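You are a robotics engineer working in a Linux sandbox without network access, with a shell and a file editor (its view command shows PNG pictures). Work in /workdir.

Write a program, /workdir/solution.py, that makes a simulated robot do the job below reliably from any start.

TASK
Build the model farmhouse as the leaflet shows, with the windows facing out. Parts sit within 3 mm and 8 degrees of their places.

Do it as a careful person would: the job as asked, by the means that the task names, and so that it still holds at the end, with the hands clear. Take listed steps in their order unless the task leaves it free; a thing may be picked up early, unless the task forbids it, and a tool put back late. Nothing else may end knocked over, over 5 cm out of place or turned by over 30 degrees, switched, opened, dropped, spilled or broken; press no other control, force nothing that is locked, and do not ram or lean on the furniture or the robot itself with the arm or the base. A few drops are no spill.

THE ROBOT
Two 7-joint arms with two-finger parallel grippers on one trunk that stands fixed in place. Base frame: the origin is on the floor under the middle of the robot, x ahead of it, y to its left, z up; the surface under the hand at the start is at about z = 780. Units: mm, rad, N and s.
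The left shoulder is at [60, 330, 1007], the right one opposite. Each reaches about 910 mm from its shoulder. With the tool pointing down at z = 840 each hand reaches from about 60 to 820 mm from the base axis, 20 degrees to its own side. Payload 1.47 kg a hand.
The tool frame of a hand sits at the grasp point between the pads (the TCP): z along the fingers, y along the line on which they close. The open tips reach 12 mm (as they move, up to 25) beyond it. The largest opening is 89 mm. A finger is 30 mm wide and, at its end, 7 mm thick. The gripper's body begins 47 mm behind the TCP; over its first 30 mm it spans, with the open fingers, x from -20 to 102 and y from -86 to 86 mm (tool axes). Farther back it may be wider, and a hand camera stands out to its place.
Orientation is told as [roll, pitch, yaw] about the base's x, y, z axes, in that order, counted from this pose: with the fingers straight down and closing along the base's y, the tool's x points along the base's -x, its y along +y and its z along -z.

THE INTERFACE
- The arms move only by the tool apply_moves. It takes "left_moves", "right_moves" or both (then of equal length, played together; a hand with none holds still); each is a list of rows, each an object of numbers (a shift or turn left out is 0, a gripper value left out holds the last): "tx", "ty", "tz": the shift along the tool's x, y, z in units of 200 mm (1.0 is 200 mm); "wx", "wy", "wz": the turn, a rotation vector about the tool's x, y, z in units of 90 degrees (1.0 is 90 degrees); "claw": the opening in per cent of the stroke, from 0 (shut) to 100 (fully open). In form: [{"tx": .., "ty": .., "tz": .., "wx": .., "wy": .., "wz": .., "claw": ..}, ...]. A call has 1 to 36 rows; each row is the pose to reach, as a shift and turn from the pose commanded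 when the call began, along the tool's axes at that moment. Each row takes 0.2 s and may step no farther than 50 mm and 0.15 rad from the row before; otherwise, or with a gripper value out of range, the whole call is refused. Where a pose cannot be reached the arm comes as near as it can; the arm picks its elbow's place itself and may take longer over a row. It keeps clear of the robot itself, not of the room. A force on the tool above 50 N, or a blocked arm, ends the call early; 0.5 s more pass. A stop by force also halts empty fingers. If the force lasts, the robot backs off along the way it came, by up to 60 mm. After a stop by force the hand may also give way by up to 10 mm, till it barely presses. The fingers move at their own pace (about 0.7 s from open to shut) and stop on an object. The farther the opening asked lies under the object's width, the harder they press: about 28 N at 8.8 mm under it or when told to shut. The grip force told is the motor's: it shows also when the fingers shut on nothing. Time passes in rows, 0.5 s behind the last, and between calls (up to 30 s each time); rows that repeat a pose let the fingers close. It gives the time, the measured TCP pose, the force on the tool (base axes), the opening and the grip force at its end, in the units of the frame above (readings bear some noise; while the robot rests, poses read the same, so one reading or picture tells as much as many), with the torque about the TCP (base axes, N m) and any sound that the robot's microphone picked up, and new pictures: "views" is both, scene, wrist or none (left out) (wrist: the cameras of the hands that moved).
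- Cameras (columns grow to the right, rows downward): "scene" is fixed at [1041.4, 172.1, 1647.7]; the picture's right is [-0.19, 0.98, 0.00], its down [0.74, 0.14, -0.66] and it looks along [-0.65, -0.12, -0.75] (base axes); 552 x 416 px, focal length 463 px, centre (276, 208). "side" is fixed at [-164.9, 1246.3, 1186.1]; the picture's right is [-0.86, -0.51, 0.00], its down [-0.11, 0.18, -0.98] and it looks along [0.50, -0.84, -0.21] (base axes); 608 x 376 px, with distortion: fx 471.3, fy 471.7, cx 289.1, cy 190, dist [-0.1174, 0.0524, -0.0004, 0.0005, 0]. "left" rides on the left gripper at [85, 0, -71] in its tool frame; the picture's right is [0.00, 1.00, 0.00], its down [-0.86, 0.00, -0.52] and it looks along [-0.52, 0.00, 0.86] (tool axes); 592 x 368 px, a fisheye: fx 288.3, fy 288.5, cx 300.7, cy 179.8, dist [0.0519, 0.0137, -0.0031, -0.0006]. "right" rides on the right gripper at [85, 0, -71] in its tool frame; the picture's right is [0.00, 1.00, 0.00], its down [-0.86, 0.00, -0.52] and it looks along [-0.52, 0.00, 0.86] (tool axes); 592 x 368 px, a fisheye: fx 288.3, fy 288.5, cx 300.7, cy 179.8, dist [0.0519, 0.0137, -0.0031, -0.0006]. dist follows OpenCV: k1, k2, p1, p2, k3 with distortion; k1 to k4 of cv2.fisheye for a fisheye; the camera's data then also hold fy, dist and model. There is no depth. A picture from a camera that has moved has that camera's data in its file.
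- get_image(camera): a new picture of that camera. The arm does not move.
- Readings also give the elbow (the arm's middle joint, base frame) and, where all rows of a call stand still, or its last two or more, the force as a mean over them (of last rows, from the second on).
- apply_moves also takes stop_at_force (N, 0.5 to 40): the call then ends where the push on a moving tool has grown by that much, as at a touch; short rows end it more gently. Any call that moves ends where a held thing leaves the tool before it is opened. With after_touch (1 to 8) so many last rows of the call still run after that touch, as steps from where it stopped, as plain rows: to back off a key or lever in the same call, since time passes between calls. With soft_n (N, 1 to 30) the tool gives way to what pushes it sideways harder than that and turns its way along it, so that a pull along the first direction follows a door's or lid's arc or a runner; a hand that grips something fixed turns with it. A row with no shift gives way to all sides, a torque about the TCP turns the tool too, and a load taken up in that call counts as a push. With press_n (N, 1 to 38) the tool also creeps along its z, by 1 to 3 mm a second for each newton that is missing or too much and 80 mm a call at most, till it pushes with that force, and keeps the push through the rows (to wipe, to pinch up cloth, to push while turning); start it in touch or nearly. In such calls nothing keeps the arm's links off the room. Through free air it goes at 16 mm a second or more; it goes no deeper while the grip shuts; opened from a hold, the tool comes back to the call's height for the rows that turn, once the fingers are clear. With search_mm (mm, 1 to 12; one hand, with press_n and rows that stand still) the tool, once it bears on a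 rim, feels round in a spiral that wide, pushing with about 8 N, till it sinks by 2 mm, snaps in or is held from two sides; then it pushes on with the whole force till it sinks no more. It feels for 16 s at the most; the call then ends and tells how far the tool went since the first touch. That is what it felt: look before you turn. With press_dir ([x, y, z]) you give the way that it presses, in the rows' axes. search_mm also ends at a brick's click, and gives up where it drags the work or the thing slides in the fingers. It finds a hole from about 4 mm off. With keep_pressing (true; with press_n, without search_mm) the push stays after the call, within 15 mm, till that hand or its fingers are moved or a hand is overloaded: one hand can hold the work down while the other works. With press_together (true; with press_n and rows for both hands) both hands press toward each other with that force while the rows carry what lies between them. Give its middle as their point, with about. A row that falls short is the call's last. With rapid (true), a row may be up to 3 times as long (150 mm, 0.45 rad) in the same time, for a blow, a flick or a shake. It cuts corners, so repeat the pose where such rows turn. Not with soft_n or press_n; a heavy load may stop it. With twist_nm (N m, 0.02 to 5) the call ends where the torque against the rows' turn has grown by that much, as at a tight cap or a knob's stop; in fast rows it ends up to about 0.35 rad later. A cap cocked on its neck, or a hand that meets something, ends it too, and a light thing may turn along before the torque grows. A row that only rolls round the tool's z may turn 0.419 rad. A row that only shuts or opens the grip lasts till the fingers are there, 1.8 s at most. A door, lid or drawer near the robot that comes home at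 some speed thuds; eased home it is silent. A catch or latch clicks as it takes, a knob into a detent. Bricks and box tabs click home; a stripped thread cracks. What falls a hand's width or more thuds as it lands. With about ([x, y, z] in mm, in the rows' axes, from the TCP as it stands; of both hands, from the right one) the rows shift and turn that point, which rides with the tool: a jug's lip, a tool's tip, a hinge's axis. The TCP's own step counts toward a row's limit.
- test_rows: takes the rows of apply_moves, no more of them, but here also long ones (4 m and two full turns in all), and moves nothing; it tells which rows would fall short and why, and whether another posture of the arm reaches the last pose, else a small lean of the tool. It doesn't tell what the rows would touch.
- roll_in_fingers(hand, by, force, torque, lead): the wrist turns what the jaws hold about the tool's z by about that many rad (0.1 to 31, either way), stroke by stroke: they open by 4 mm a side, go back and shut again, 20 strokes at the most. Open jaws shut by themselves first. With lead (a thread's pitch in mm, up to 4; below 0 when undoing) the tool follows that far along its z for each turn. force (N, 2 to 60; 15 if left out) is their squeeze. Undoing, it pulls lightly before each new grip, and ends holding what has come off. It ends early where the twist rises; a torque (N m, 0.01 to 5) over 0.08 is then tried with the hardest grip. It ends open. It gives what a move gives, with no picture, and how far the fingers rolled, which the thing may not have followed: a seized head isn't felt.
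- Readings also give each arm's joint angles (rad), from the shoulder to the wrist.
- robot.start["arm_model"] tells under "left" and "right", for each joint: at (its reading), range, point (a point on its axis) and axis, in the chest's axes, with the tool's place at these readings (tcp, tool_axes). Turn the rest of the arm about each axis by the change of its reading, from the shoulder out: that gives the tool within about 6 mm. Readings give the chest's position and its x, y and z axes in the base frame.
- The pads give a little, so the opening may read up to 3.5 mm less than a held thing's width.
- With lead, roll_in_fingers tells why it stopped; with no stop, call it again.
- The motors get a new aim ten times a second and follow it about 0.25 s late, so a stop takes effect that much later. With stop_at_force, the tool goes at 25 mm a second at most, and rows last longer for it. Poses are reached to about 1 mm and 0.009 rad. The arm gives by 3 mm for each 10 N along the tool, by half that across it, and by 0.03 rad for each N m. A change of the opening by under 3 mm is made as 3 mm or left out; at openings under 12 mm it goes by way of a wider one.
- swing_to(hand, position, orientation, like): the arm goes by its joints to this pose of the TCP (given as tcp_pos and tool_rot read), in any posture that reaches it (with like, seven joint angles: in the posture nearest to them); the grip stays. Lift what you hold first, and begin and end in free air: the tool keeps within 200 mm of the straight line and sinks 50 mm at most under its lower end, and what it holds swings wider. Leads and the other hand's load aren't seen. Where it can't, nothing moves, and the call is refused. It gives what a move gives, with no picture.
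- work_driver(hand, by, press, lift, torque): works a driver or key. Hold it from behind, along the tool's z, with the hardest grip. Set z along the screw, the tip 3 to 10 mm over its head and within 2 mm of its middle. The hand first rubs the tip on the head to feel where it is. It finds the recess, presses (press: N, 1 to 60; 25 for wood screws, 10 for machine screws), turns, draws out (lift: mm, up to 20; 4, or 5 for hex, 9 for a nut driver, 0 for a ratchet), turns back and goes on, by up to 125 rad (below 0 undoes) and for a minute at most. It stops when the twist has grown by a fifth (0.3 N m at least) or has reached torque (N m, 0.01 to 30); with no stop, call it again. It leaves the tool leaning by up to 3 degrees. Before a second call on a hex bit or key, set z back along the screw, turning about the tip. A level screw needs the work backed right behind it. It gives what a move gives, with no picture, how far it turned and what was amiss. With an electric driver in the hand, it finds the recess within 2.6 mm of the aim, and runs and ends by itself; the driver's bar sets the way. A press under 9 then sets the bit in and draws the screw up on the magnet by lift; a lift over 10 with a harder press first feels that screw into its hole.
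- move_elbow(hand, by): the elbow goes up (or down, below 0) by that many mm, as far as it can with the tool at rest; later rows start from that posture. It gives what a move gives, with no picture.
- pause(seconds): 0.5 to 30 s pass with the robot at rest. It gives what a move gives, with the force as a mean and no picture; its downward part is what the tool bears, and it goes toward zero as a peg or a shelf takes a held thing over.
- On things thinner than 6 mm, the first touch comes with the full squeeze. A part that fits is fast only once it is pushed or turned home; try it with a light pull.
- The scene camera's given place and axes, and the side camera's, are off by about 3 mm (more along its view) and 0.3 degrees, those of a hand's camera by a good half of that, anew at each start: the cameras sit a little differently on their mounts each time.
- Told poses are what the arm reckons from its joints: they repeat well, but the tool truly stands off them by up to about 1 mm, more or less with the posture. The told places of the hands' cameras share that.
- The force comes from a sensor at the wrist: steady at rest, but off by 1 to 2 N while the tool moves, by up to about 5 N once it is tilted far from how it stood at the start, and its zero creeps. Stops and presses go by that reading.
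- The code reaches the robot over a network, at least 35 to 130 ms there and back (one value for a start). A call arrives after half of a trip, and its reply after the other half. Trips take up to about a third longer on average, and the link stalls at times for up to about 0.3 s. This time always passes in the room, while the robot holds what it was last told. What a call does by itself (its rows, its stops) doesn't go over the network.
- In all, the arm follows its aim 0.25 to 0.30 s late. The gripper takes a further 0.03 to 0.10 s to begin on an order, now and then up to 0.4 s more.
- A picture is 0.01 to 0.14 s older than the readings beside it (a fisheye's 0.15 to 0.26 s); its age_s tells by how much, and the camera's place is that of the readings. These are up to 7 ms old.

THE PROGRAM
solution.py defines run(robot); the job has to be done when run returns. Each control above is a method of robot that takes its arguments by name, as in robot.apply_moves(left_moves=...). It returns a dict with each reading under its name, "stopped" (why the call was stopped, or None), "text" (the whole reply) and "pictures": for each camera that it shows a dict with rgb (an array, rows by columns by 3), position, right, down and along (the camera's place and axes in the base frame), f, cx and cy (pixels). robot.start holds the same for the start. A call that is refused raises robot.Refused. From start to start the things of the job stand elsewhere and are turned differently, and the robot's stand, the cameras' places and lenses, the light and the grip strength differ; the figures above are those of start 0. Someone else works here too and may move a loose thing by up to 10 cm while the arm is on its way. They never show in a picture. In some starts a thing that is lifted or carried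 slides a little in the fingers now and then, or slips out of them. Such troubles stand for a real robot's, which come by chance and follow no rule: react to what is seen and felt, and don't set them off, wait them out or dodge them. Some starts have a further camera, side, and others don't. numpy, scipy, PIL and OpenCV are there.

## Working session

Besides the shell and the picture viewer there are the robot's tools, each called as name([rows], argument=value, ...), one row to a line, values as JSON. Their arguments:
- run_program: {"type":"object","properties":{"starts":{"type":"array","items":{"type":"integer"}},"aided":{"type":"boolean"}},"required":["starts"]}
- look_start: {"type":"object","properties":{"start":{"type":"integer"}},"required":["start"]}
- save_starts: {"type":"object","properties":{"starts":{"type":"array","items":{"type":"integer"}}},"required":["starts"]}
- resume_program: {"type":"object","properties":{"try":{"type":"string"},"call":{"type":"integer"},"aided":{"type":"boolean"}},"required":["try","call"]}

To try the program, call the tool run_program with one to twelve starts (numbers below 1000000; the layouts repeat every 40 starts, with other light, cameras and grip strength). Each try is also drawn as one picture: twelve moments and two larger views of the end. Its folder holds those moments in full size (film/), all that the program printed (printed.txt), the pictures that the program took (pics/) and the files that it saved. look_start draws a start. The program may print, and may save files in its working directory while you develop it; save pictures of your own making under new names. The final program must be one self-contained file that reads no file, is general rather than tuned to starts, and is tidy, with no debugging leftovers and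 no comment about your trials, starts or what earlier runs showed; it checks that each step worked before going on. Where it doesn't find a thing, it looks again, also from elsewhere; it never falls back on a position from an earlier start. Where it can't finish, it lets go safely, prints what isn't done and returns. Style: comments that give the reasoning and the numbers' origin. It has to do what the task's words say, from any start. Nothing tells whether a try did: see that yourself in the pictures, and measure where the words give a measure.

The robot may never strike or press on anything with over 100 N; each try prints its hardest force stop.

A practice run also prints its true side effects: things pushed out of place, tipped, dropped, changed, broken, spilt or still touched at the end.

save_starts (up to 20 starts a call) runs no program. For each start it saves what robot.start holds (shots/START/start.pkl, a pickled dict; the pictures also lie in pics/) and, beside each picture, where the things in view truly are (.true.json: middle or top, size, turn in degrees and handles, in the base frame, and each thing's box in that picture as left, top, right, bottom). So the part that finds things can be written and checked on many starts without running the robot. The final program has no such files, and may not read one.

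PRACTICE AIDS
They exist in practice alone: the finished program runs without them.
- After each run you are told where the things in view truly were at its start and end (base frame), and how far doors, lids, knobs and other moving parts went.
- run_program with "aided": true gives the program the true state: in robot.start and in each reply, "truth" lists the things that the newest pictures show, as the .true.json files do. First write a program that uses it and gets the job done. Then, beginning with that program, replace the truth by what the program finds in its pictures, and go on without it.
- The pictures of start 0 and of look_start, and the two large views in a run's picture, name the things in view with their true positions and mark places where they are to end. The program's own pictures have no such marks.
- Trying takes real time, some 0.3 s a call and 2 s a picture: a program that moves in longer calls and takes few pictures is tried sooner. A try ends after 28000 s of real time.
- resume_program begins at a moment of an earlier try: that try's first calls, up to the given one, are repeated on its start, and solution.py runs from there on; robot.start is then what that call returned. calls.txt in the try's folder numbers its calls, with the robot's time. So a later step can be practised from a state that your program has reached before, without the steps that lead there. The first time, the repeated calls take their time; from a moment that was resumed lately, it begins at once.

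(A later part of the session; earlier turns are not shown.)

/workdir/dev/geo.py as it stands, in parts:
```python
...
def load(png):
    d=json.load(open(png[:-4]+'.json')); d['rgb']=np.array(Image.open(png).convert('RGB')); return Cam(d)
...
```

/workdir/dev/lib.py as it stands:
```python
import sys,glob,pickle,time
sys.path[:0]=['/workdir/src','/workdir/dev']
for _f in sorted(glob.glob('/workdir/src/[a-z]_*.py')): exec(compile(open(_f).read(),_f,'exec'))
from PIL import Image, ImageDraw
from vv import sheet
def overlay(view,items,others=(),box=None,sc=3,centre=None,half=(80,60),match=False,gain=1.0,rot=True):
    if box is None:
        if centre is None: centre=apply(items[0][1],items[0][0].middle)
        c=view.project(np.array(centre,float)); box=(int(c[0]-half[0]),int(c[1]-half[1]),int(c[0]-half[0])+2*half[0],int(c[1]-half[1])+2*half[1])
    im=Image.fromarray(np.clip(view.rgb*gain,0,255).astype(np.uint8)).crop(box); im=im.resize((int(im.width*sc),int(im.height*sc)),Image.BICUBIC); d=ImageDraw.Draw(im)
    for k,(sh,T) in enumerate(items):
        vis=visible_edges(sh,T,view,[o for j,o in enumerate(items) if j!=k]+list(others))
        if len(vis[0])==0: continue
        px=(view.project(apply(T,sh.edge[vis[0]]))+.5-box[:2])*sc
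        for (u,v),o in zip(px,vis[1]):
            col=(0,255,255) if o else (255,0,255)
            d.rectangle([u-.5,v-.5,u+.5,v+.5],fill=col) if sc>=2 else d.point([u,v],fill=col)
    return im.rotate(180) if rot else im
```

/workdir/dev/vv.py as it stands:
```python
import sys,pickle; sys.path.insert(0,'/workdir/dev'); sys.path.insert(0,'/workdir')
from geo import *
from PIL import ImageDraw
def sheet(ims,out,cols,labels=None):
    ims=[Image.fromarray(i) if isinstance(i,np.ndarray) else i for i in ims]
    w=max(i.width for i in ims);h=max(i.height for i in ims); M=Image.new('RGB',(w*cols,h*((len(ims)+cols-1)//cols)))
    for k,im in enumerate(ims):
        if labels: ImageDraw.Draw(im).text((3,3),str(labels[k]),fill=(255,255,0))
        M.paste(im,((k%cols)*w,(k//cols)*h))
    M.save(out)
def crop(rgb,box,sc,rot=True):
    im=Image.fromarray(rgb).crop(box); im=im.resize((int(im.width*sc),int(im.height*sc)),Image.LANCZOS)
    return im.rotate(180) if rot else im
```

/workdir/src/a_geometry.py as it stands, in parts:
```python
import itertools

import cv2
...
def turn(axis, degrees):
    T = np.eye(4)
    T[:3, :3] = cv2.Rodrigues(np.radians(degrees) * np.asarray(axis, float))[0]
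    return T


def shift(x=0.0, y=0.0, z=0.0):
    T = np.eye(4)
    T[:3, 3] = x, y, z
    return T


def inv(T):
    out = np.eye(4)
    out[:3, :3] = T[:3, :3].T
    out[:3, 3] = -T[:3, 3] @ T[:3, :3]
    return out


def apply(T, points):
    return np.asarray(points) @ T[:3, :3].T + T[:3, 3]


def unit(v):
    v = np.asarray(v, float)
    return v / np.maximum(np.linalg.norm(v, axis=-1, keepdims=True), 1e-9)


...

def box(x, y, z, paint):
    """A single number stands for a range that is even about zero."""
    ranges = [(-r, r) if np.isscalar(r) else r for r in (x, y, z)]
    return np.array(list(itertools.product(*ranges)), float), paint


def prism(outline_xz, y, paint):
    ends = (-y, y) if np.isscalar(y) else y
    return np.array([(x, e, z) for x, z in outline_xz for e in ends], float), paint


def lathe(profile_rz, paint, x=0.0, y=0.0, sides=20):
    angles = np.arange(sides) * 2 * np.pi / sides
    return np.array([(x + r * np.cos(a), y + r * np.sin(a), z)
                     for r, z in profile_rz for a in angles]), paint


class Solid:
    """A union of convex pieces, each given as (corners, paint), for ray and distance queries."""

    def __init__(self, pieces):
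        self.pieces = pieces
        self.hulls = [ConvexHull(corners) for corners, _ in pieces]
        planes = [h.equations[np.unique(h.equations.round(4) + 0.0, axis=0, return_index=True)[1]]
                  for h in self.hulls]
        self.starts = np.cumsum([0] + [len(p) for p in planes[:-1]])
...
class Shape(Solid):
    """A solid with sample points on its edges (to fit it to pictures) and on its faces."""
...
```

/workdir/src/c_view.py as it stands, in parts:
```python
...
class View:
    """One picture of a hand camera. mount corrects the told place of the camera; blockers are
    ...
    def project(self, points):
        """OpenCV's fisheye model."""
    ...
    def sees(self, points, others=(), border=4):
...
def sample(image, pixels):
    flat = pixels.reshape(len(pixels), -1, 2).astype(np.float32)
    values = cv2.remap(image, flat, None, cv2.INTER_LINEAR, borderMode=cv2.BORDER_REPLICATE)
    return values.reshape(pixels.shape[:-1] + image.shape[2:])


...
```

View /workdir/pics/m1.png

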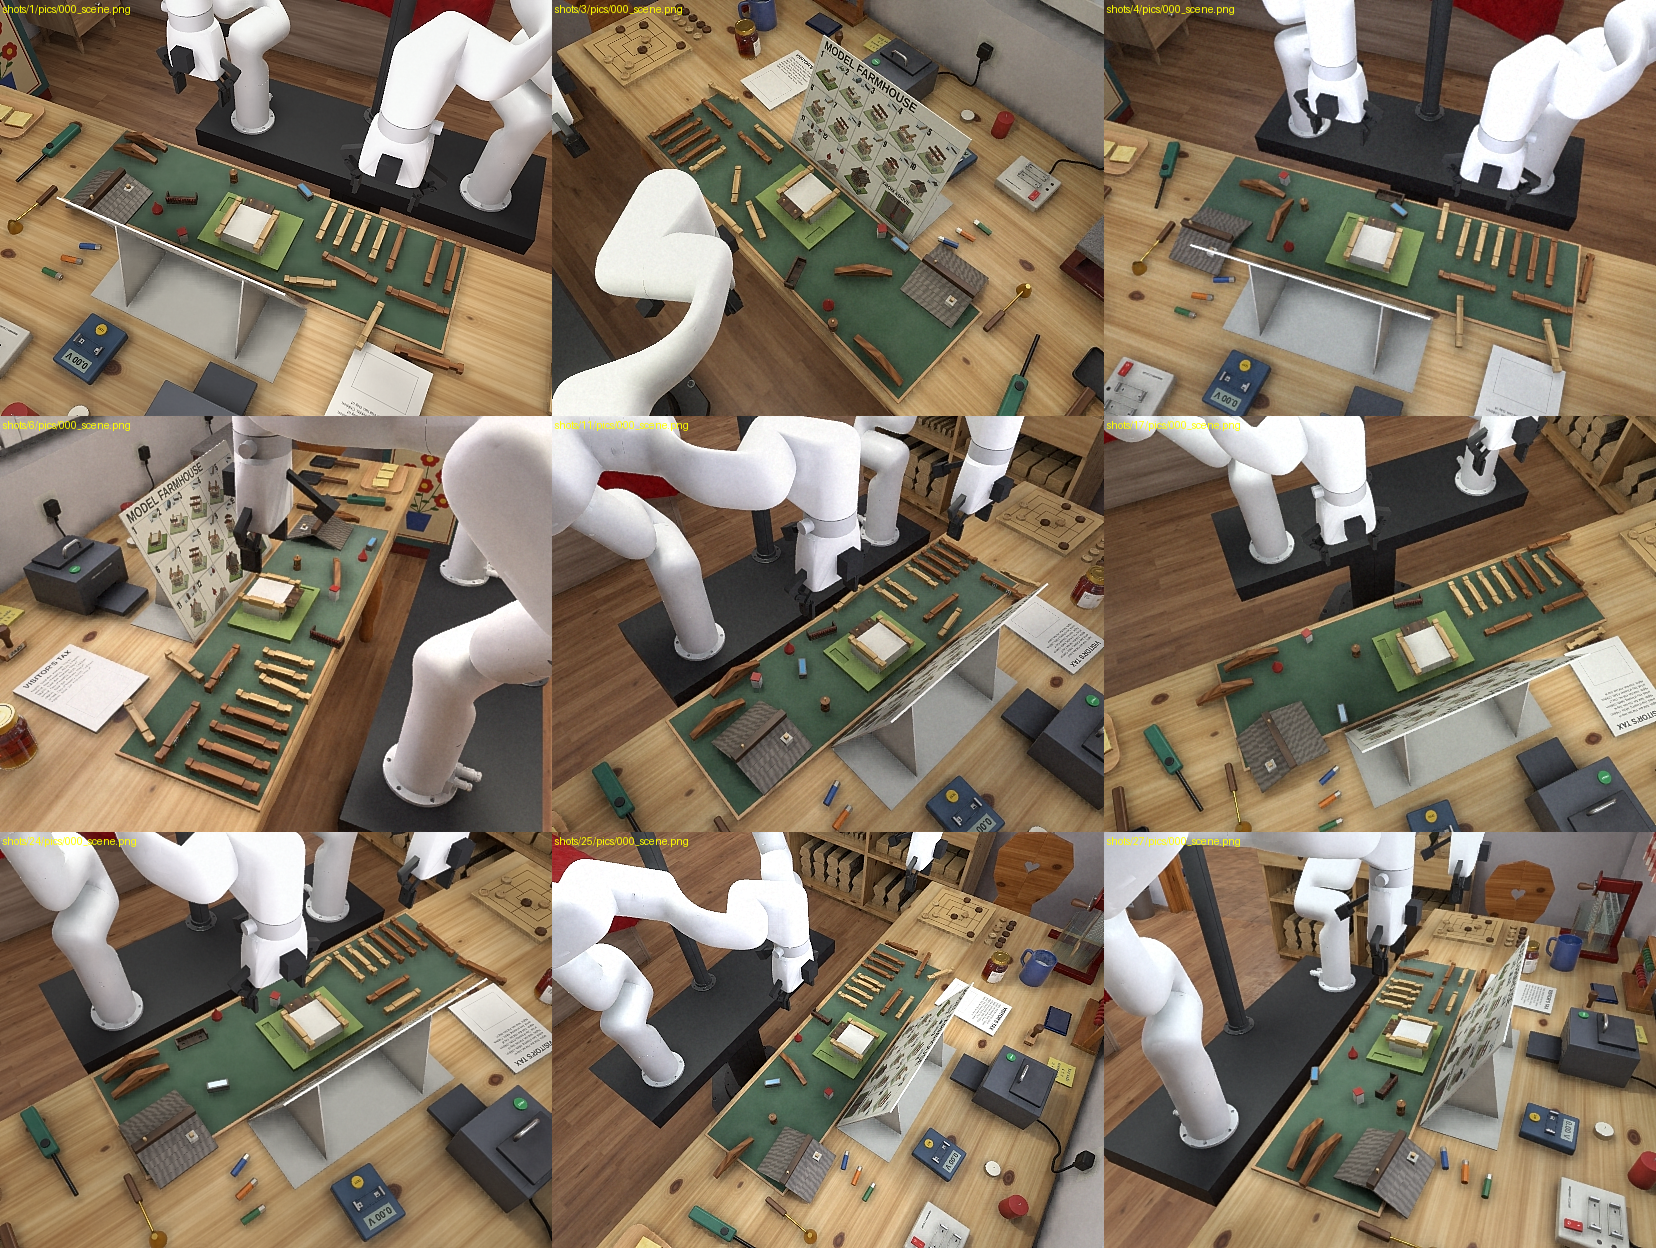

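```bash
cd /workdir; cat > /tmp/t1.py <<'EOF'
import sys; sys.path.insert(0,'/workdir/dev')
from lib import *
S=[pickle.load(open(f'shots/{s}/start.pkl','rb')) for s in range(30)]
print({tuple(s['chest position']) for s in S},{tuple(s['arm_model']['left']['point'][0]) for s in S})
for st in S[:30]:
  out=[]
  for h,sd in(('left',1),('right',-1)):
    m=st['arm_model'][h]; P=np.array(m['point']); way=unit(P[4]-P[0]); e=P[3]-P[0]; e=unit(e-(e@way)*way); up=unit(Z-way[2]*way); out.append((round(np.degrees(np.arctan2(-sd*np.cross(up,e)@way,up@e))),round(np.degrees(np.arctan2(way[1],way[0]))*sd),round(np.degrees(m['at'][6])),round(np.linalg.norm(P[4]-P[0]))))
  print(out,np.linalg.norm(P[3]-P[0]).round(1),np.linalg.norm(P[4]-P[3]).round(1))
L=pickle.load(open('runs/006_start0/views.pkl','rb')); print([(i,l.get('name',l.get('tag'))) for i,l in enumerate(L)]); print(L[0].keys())
L5=pickle.load(open('runs/005_start0/views.pkl','rb')); print(L5[0].keys())
m=pickle.load(open('dev/meas.pkl','rb')); print([(o[0],o[1][:3,3].round()) if not isinstance(o,dict) else o for o in m[1]])
EOF
python /tmp/t1.py
```

```text
{(0.0, 0.1, 1006.9), (-0.1, 0.1, 1007.1), (-0.1, 0.1, 1006.9), (-0.1, -0.2, 1006.9), (-0.1, 0.2, 1007.1), (-0.1, -0.1, 1007.1), (0.1, -0.1, 1007.0), (-0.0, 0.0, 1007.0), (0.2, -0.1, 1007.0), (0.0, -0.1, 1006.9), (-0.0, -0.0, 1007.1), (-0.1, -0.1, 1006.9), (0.0, -0.0, 1006.8), (0.1, 0.0, 1007.0), (-0.0, 0.0, 1006.9), (-0.1, -0.0, 1007.0), (-0.0, 0.1, 1007.0), (-0.1, 0.0, 1007.1), (0.2, 0.1, 1007.0)} {(60.0, 330.0, 0.0)}
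[(30, -18, -137, 444), (8, -30, -145, 568)] 297.7 351.2
[(4, -28, -149, 472), (48, -2, -139, 415)] 297.7 351.1
[(0, -37, -143, 468), (45, -5, -140, 452)] 297.7 351.2
[(10, -30, -141, 465), (40, -8, -138, 401)] 297.7 351.1
[(33, -13, -139, 419), (2, -37, -141, 470)] 297.7 351.2
[(19, -26, -138, 428), (14, -28, -140, 445)] 297.7 351.2
[(21, -5, -158, 410), (4, -29, -148, 567)] 297.7 351.2
[(20, -25, -139, 441), (34, -13, -139, 442)] 297.7 351.2
[(20, -22, -141, 449), (29, -19, -137, 450)] 297.6 351.2
[(74, 18, -141, 430), (3, -37, -141, 571)] 297.6 351.2
[(63, 7, -138, 454), (-1, -39, -141, 462)] 297.7 351.2
[(23, -20, -141, 452), (33, -14, -140, 447)] 297.7 351.2
[(5, -22, -153, 438), (33, -14, -139, 434)] 297.7 351.1
[(5, -29, -147, 571), (36, -11, -139, 420)] 297.7 351.2
[(12, -28, -142, 423), (23, -24, -138, 466)] 297.7 351.2
[(29, -21, -136, 456), (2, -37, -141, 455)] 297.7 351.1
[(36, -18, -134, 450), (9, -33, -140, 466)] 297.6 351.1
[(10, -31, -141, 466), (34, -13, -139, 427)] 297.6 351.2
[(7, -33, -141, 463), (19, -25, -139, 433)] 297.6 351.2
[(4, -36, -141, 457), (17, -28, -139, 472)] 297.7 351.2
[(-1, -39, -142, 513), (30, -18, -138, 443)] 297.7 351.2
[(2, -38, -140, 451), (22, -25, -138, 459)] 297.7 351.2
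[(20, -22, -142, 456), (50, -5, -138, 480)] 297.7 351.1
[(0, -37, -143, 489), (34, -13, -140, 451)] 297.7 351.2
[(28, -12, -146, 464), (3, -28, -150, 461)] 297.7 351.2
[(-6, 19, 157, 484), (-1, -41, -140, 463)] 297.6 351.2
[(9, -25, -148, 462), (36, -11, -139, 418)] 297.6 351.2
[(59, 2, -140, 486), (-1, -40, -141, 483)] 297.7 351.2
[(-19, 7, 158, 441), (-2, -48, -133, 496)] 297.7 351.2
[(37, -16, -134, 444), (8, -33, -140, 453)] 297.6 351.2
[(0, 'grip'), (1, 'grip'), (2, 'own'), (3, 'grip'), (4, 'own'), (5, 'grip'), (6, 'own'), (7, 'grip'), (8, 'grip'), (9, 'grip'), (10, 'turret_pre'), (11, 'turret_closed'), (12, 'turret_held'), (13, 'turret_under'), (14, 'turret_side'), (15, 'chimney_pre'), (16, 'chimney_closed'), (17, 'chimney_held'), (18, 'chimney_under'), (19, 'chimney_side'), (20, 'spire_pre'), (21, 'spire_closed'), (22, 'spire_held'), (23, 'spire_under'), (24, 'spire_side'), (25, 'roof_pre'), (26, 'roof_closed'), (27, 'roof_held'), (28, 'roof_under'), (29, 'roof_side')]
dict_keys(['position', 'right', 'down', 'along', 'f', 'cx', 'cy', 'fy', 'dist', 'model', 'age_s', 'rgb', 'name', 'hand', 'tcp', 'all'])
dict_keys(['position', 'right', 'down', 'along', 'f', 'cx', 'cy', 'fy', 'dist', 'model', 'age_s', 'rgb', 'name', 'tcp'])
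[('short', array([358., 202., 798.])), ('short', array([358., 243., 798.])), ('long', array([357., 367., 798.])), ('long', array([357., 449., 798.])), ('window', array([467., 440., 798.])), ('base', array([461.,  55., 789.])), ('turret', array([350., 134., 789.])), ('trough', array([316.,  24., 789.])), ('balcony', array([387., -95., 789.])), ('chimney', array([ 515., -174.,  789.])), ('spire', array([ 399., -231.,  789.])), ('gable', array([ 312., -321.,  789.])), ('gable', array([ 359., -321.,  789.])), ('roof', array([ 508., -307.,  789.]))]
```

```bash
cd /workdir; cat > /tmp/t2.py <<'EOF'
import sys; sys.path.insert(0,'/workdir/dev')
from lib import *
from vv import crop
L=pickle.load(open('runs/006_start0/views.pkl','rb'))
L5=pickle.load(open('runs/005_start0/views.pkl','rb'))
m=pickle.load(open('dev/meas.pkl','rb'))
ims=[]
for name,k in (('turret',6),('balcony',8),('trough',7),('window',4)):
    T=m[1][k][1]; c=T[:3,3]+[0,0,15 if name!='window' else 0]
    vs=sorted([View(l) for l in L5],key=lambda v:np.linalg.norm(v.eye-c)+1e4*(not v.sees(c[None],border=45)[0]))
    for v in vs[:4]:
        p=v.project(c); h=45 if name in('turret','trough') else 75
        ims.append(crop(v.rgb.astype(np.uint8),(int(p[0]-h),int(p[1]-h),int(p[0]+h),int(p[1]+h)),150/h))
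sheet(ims,'pics/m1.png',4)
EOF
python /tmp/t2.py
```

```text
(no output)
```

View /workdir/pics/m1.png

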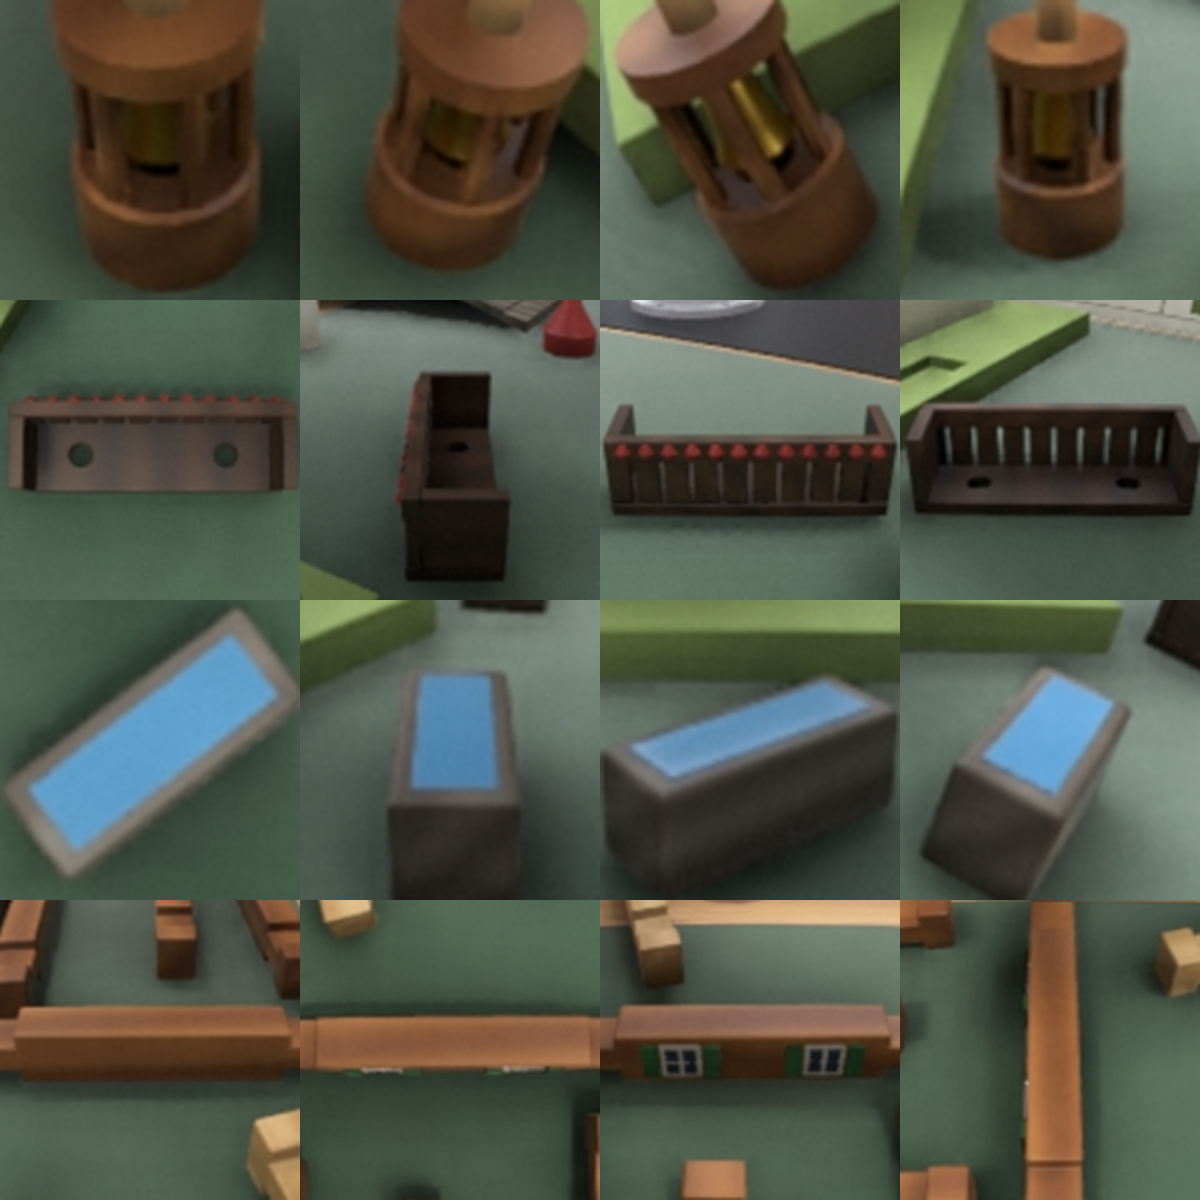

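```bash
cd /workdir; python - <<'EOF'
s=open('src/a_geometry.py').read()
s=s.replace("import itertools\n","import functools\nimport itertools\n")
s=s.replace('''def box(x, y, z, paint):''','''def grid(*axes):
    """All points of the grid over these axes; the last index runs over the coordinates."""
    return np.stack(np.meshgrid(*axes, indexing='ij'), -1).astype(float)


def heading(v):
    return np.degrees(np.arctan2(v[..., 1], v[..., 0]))


def box(x, y, z, paint):''')
s=s.replace('''class Solid:''','''def posed(T, pieces):
    return [(apply(T, corners), paint) for corners, paint in pieces]


class Solid:''')
open('src/a_geometry.py','w').write(s)
EOF
cat > src/b_models.py <<'EOF'


# ----------------------------------------------------------------------------------------------
# The kit. Sizes were measured in close pictures. They are those of the edges as they show, which
# the bevels put up to 0.7 mm inside the true size.
# ----------------------------------------------------------------------------------------------
BOTH = (-1, 1)
TABLE_Z, MAT_Z = 780.0, 789.0
UPRIGHT, ON_SIDE, ON_END = np.eye(4), turn(X, 90), turn(Y, 90)


def beam(length, paint):
    """14 wide and 18 high, with a notch 16 wide in top and bottom, 10 from either end."""
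    inner, outer, end = length / 2 - 26.1, length / 2 - 10.15, length / 2 - 0.5
    return [box(inner, 6.75, 8.3, paint),
            *(box((s * inner, s * outer), 6.75, 4.0, paint) for s in BOTH),
            *(box((s * outer, s * end), 6.75, 8.3, paint) for s in BOTH)]


def spins(count):
    return [turn(Z, 360 * k / count) for k in range(count)]


def pinch(spin, width, across, heights):
    """A way to hold a part. In axes turned by spin the pads close along y, width apart, on the
    patch that spans the ranges across (x) and heights (z)."""
    x, z = (np.linspace(*r, 2 + int(abs(r[1] - r[0]) / 2)) for r in (across, heights))
    return spin, width, grid(x, 0, z).reshape(-1, 3)


class Kind:
    """twins are the turns that leave the part the same; rests are the ways it can lie."""

    def __init__(self, name, pieces, twins, rests=(UPRIGHT,), pinches=(), spacing=2.0):
        self.name, self.twins, self.rests, self.pinches = name, twins, rests, pinches
        self.shape = Shape(pieces, spacing)
        self.round = len(twins) > 4

    def twin_near(self, T, other):
        """The same placing of the part as T, written so that it is turned least from other."""
        return max((T @ twin for twin in self.twins), key=lambda same: np.sum(same[:3, :3] * other[:3, :3]))


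def beam_kind(name, pieces, twins, rests):
    half = pieces[0][0].max()
    return Kind(name, pieces, twins, rests,
                [pinch(UPRIGHT, 14, (-half, half), (-8, 8)), pinch(ON_SIDE, 18, (-half, half), (-6, 6))])


FLIPS = [UPRIGHT, turn(Y, 180), turn(Z, 180), turn(X, 180)]
SHORT = beam_kind('short beam', beam(108, 'pine'), FLIPS, [UPRIGHT, ON_SIDE])
LONG = beam_kind('long beam', beam(128, 'larch'), FLIPS, [UPRIGHT, ON_SIDE])
WINDOW = beam_kind('window beam', [*beam(128, 'larch'), *(box((s * 14.2, s * 24), (-7.3, -6.75), 6, 'window') for s in BOTH)],
                   FLIPS[:2], [UPRIGHT, ON_SIDE, inv(ON_SIDE)])
GABLE = Kind('gable', [prism([(-63.7, 4.7), (-63.7, 11.4), (0, 39.8), (63.7, 11.4), (63.7, 4.7)], 6.9, 'larch'),
                       box(37.9, 6.9, (0, 4.7), 'larch'), *(box((s * 53.9, s * 63.7), 6.9, (0, 4.7), 'larch') for s in BOTH)],
             spins(2), [UPRIGHT, ON_SIDE],
             [pinch(UPRIGHT, 14, (-18, 18), (10, 31)), pinch(shift(z=20) @ ON_SIDE, 40, (-1, 1), (-6, 6))])
TROUGH = Kind('trough', [box(8.5, 22.3, (0, 17.7), 'stone'), box(5.9, 18.9, (17.7, 18), 'water')],
              spins(2), [UPRIGHT, ON_END, turn(X, 180)],
              [pinch(turn(Z, 90), 18, (-22, 22), (1, 17)), pinch(UPRIGHT, 46, (-8, 8), (1, 17))], 1.5)
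# The rail is toward -y; the two holes go over the pins of the ledge.
BALCONY = Kind('balcony', [box(35.5, 10.7, (0, 3.7), 'dark'), box(35.5, (-10.7, -7.1), (3.7, 21.5), 'dark'),
                           *(box((s * 32, s * 35.5), (-7.1, 10.7), (3.7, 21.5), 'dark') for s in BOTH),
                           *(lathe([(3.2, 3.7), (3.2, 4)], 'hole', s * 20, 1, 12) for s in BOTH)],
               spins(1), [UPRIGHT, ON_SIDE, inv(ON_SIDE), turn(X, 180)], [pinch(turn(Z, 90), 72, (-10, 10), (1, 21))], 1.5)
CHIMNEY = Kind('chimney', [box(8.9, 8.9, (0, 29), 'white'), box(9.7, 9.7, (29, 32.4), 'red')],
               spins(4), [UPRIGHT, ON_SIDE, turn(X, 180)], [pinch(spin, 19.4, (-9, 9), (14, 32)) for spin in spins(4)[:2]], 1.5)
TURRET = Kind('turret', [lathe([(10, 0), (10, 11.5)], 'larch'), lathe([(9, 11.5), (9, 28.6)], 'larch'),
                         lathe([(10, 28.6), (10, 32.6)], 'larch'), lathe([(2.6, 32.6), (2.6, 41.3)], 'pine', sides=12)],
              spins(24), [UPRIGHT, ON_SIDE], [pinch(spin, 20, (0, 0), (5, 32)) for spin in spins(24)[:12]], 1.5)
SPIRE = Kind('spire', [lathe([(12.4, 0), (12.4, 9.1), (5.1, 20.8)], 'red'), lathe([(5.1, 20.8), (1, 34.7)], 'red')],
             spins(24), [UPRIGHT, turn(X, 114)], [pinch(spin, 24.8, (0, 0), (1, 9)) for spin in spins(24)[:12]], 1.5)
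# The ridge runs along y, with the turret's pin toward -y. The block below drops between the gables.
ROOF = Kind('roof', [*(prism([(0, 30.6), (0, 35.8), (s * 77.9, 1.7), (s * 75.5, -2.9)], 65.8, 'slate') for s in BOTH),
                     box(7.7, 65.6, (32, 47.2), 'dark'), lathe([(2.6, 47.2), (2.6, 57.2)], 'pine', 0, -40, 12),
                     prism([(29, 21), (47, 13), (47, 27.5), (29, 27.5)], (25, 43), 'white'),
                     box((34.2, 41.8), (30.2, 37.8), (27.5, 37.4), 'pine'), box(10, 28, (16, 27), 'pine')],
            spins(1), [UPRIGHT], [pinch(turn(Z, 90), 16, (-30, 30), (36, 47))], 3.0)
# The origin is at the foot of the walls' middle. The balcony's ledge is toward -y, the trough's pit toward +x.
BASE = Kind('base', [box(97.7, (-87.9, 59.5), (0, 11.5), 'lawn'), box(52.6, 42.8, (11.5, 47.3), 'white'),
                     *(piece for s in BOTH for piece in posed(shift(s * 46, 0, 47.7) @ turn(Z, 90), beam(108, 'pine'))),
                     box(33.8, (-69.8, -42.8), (42.9, 47.5), 'dark'),
                     *(lathe([(2, 47.5), (2, 55.5)], 'pine', s * 20, -57, 12) for s in BOTH),
                     box((70, 90), (-76, -28), (11.5, 11.8), 'pit')], spins(1), spacing=3.0)


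def pair(kind, offset, z):
    """Two parts opposite each other, each with its -y side facing out."""
    return [(kind, turn(Z, yaw) @ shift(0, -offset, z)) for yaw in ((90, 270) if kind is SHORT else (0, 180))]


# The leaflet's steps 2 to 12, as places in the base's axes. Each course of beams is 9 mm higher.
ROOF_PLACE = shift(z=111.4)
STEPS = [[(TROUGH, shift(80, -52, 6)), (BALCONY, shift(0, -58, 47.8))],
         pair(LONG, 36, 56.8), pair(SHORT, 46, 65.8), pair(WINDOW, 36, 74.8), pair(SHORT, 46, 83.8),
         pair(LONG, 36, 92.8), pair(SHORT, 46, 101.8), pair(GABLE, 36, 102), [(ROOF, ROOF_PLACE)],
         [(TURRET, ROOF_PLACE @ shift(0, -40, 47.4)), (CHIMNEY, ROOF_PLACE @ shift(38, 34, 27.7))],
         [(SPIRE, ROOF_PLACE @ shift(0, -40, 80.2))]]

# The board that the kit lies on (origin amid its top) and the leaflet's sheet (origin amid its foot).
BOARD = Shape([box(134, 459, (TABLE_Z - MAT_Z, 0), 'pine'), box(128, 453, (0, 0.3), 'mat')], 8.0)
LEAFLET = Shape([box((0, 2), 214, (0, 299), 'white')], 8.0)


# ----------------------------------------------------------------------------------------------
# The hand, in tool axes, measured in pictures that one hand took of the other.
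# ----------------------------------------------------------------------------------------------
FULL_GAP = 88.7
CAMERA = shift(85, 0, -71) @ turn(Y, -31.15) @ turn(Z, 90)
UPSIDE_DOWN = turn(Y, 180)


def tip_of(gap):
    """How far the tips reach beyond the TCP: the fingers swing on links of 55 mm."""
    return np.sqrt(55 ** 2 - (gap / 2 - 8.9) ** 2) - 30.04


def fingers(gap):
    """Each has a pad, a plate behind it and a rib behind that, all with rounded corners."""
    tip, pieces = tip_of(gap), []
    for half, back, front, radius, layer in ((14.7, 39.3, 1.1, 2.8, (0.15, 1.7)), (16.2, 40.8, 0.15, 4, (1.7, 6.9)),
                                             (7.9, 45, 9.6, 3.2, (6.9, 14))):
        side = [(half, radius - back), (half - radius, -back), (half, -front - radius),
                (half - 0.29 * radius, -front - 0.29 * radius), (half - radius, -front)]
        outline = [(s * x, tip + z) for s in BOTH for x, z in side]
        pieces += [prism(outline, s * (gap / 2 + np.array(layer)), 'finger') for s in BOTH]
    return pieces


def linkage(gap):
    h, t = gap / 2, tip_of(gap)
    outline = [(h, t - 40), (h + 5, t - 34), (h + 17, t - 34), (h + 50, t - 66), (h + 44, t - 86), (12, -70), (12, -60)]
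    return [(np.array([(x, s * y, z) for x in (-15, 15) for y, z in outline]), 'link') for s in BOTH]


BODY = [box((-24, 33), 53, (-100, -44), 'body'), box(38, 56, (-185, -100), 'body'), box((-58, -35), 25, (-120, -80), 'body'),
        prism([(38, -128), (38, -105), (76, -65), (100, -65), (110, -85), (100, -100)], 14, 'body'),
        lathe([(50, -300), (50, -185)], 'body', sides=10)]


@functools.cache
def hand(gap):
    """The hand at a whole number of mm of opening."""
    return Solid(fingers(gap) + linkage(gap) + BODY)


@functools.cache
def hand_in_view(gap):
    """The part of it that its own camera sees."""
    return Solid(fingers(gap) + linkage(gap) + BODY[:1])
EOF
cat > /tmp/t3.py <<'EOF'
import sys,time; sys.path.insert(0,'/workdir/dev')
t=time.time()
from lib import *
print(time.time()-t)
M0=shift(85,0,-71); a=np.radians(31.15); M0[:3,:3]=np.array([[0,1,0],[-np.cos(a),0,-np.sin(a)],[-np.sin(a),0,np.cos(a)]]).T
print(np.abs(M0-CAMERA).max(), tip_of(88.7),tip_of(14),12+np.sqrt(55**2-(35.465-(88.7-14)/2)**2)-42.04)
for k in (SHORT,LONG,WINDOW,GABLE,TROUGH,BALCONY,CHIMNEY,TURRET,SPIRE,ROOF,BASE): print(k.name,len(k.shape.edge),len(k.shape.face),len(k.shape.planes))
print(len(BOARD.edge),len(BOARD.face),len(LEAFLET.face), len(hand(20).planes))
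S=[pickle.load(open(f'shots/{s}/start.pkl','rb')) for s in range(30)]
ims=[]
for st in S[:30]:
    P=grid(np.arange(100,1000,4.),np.arange(-800,800,4.),789)[:,:,0]
    acc=np.zeros(P.shape); n=np.zeros(P.shape[:2])
    for h in('left','right'):
        v=View(st['pictures'][h],blockers=[(hand_in_view(89),np.eye(4))]); v.blockers=[(hand_in_view(89),v.told@inv(CAMERA))]
        seen=v.sees(P.reshape(-1,3)).reshape(P.shape[:2]); acc+=sample(v.rgb,v.project(P))*seen[...,None]; n+=seen
    ims.append((acc/np.maximum(n,1)[...,None]).astype(np.uint8)[::-1,::-1])
sheet(ims,'pics/m1.png',5,list(range(30)))
EOF
python /tmp/t3.py
```

```text
0.49196505546569824
6.123233995736766e-17 12.011129592437825 24.92717202112548 24.927688463314517
short beam 364 1197 30
long beam 404 1412 30
window beam 500 1425 42
gable 367 1830 25
trough 348 1168 12
balcony 463 2383 52
chimney 284 955 12
turret 696 881 80
spire 640 690 64
roof 736 4316 50
base 1456 6933 112
1184 5572 2812 126
```

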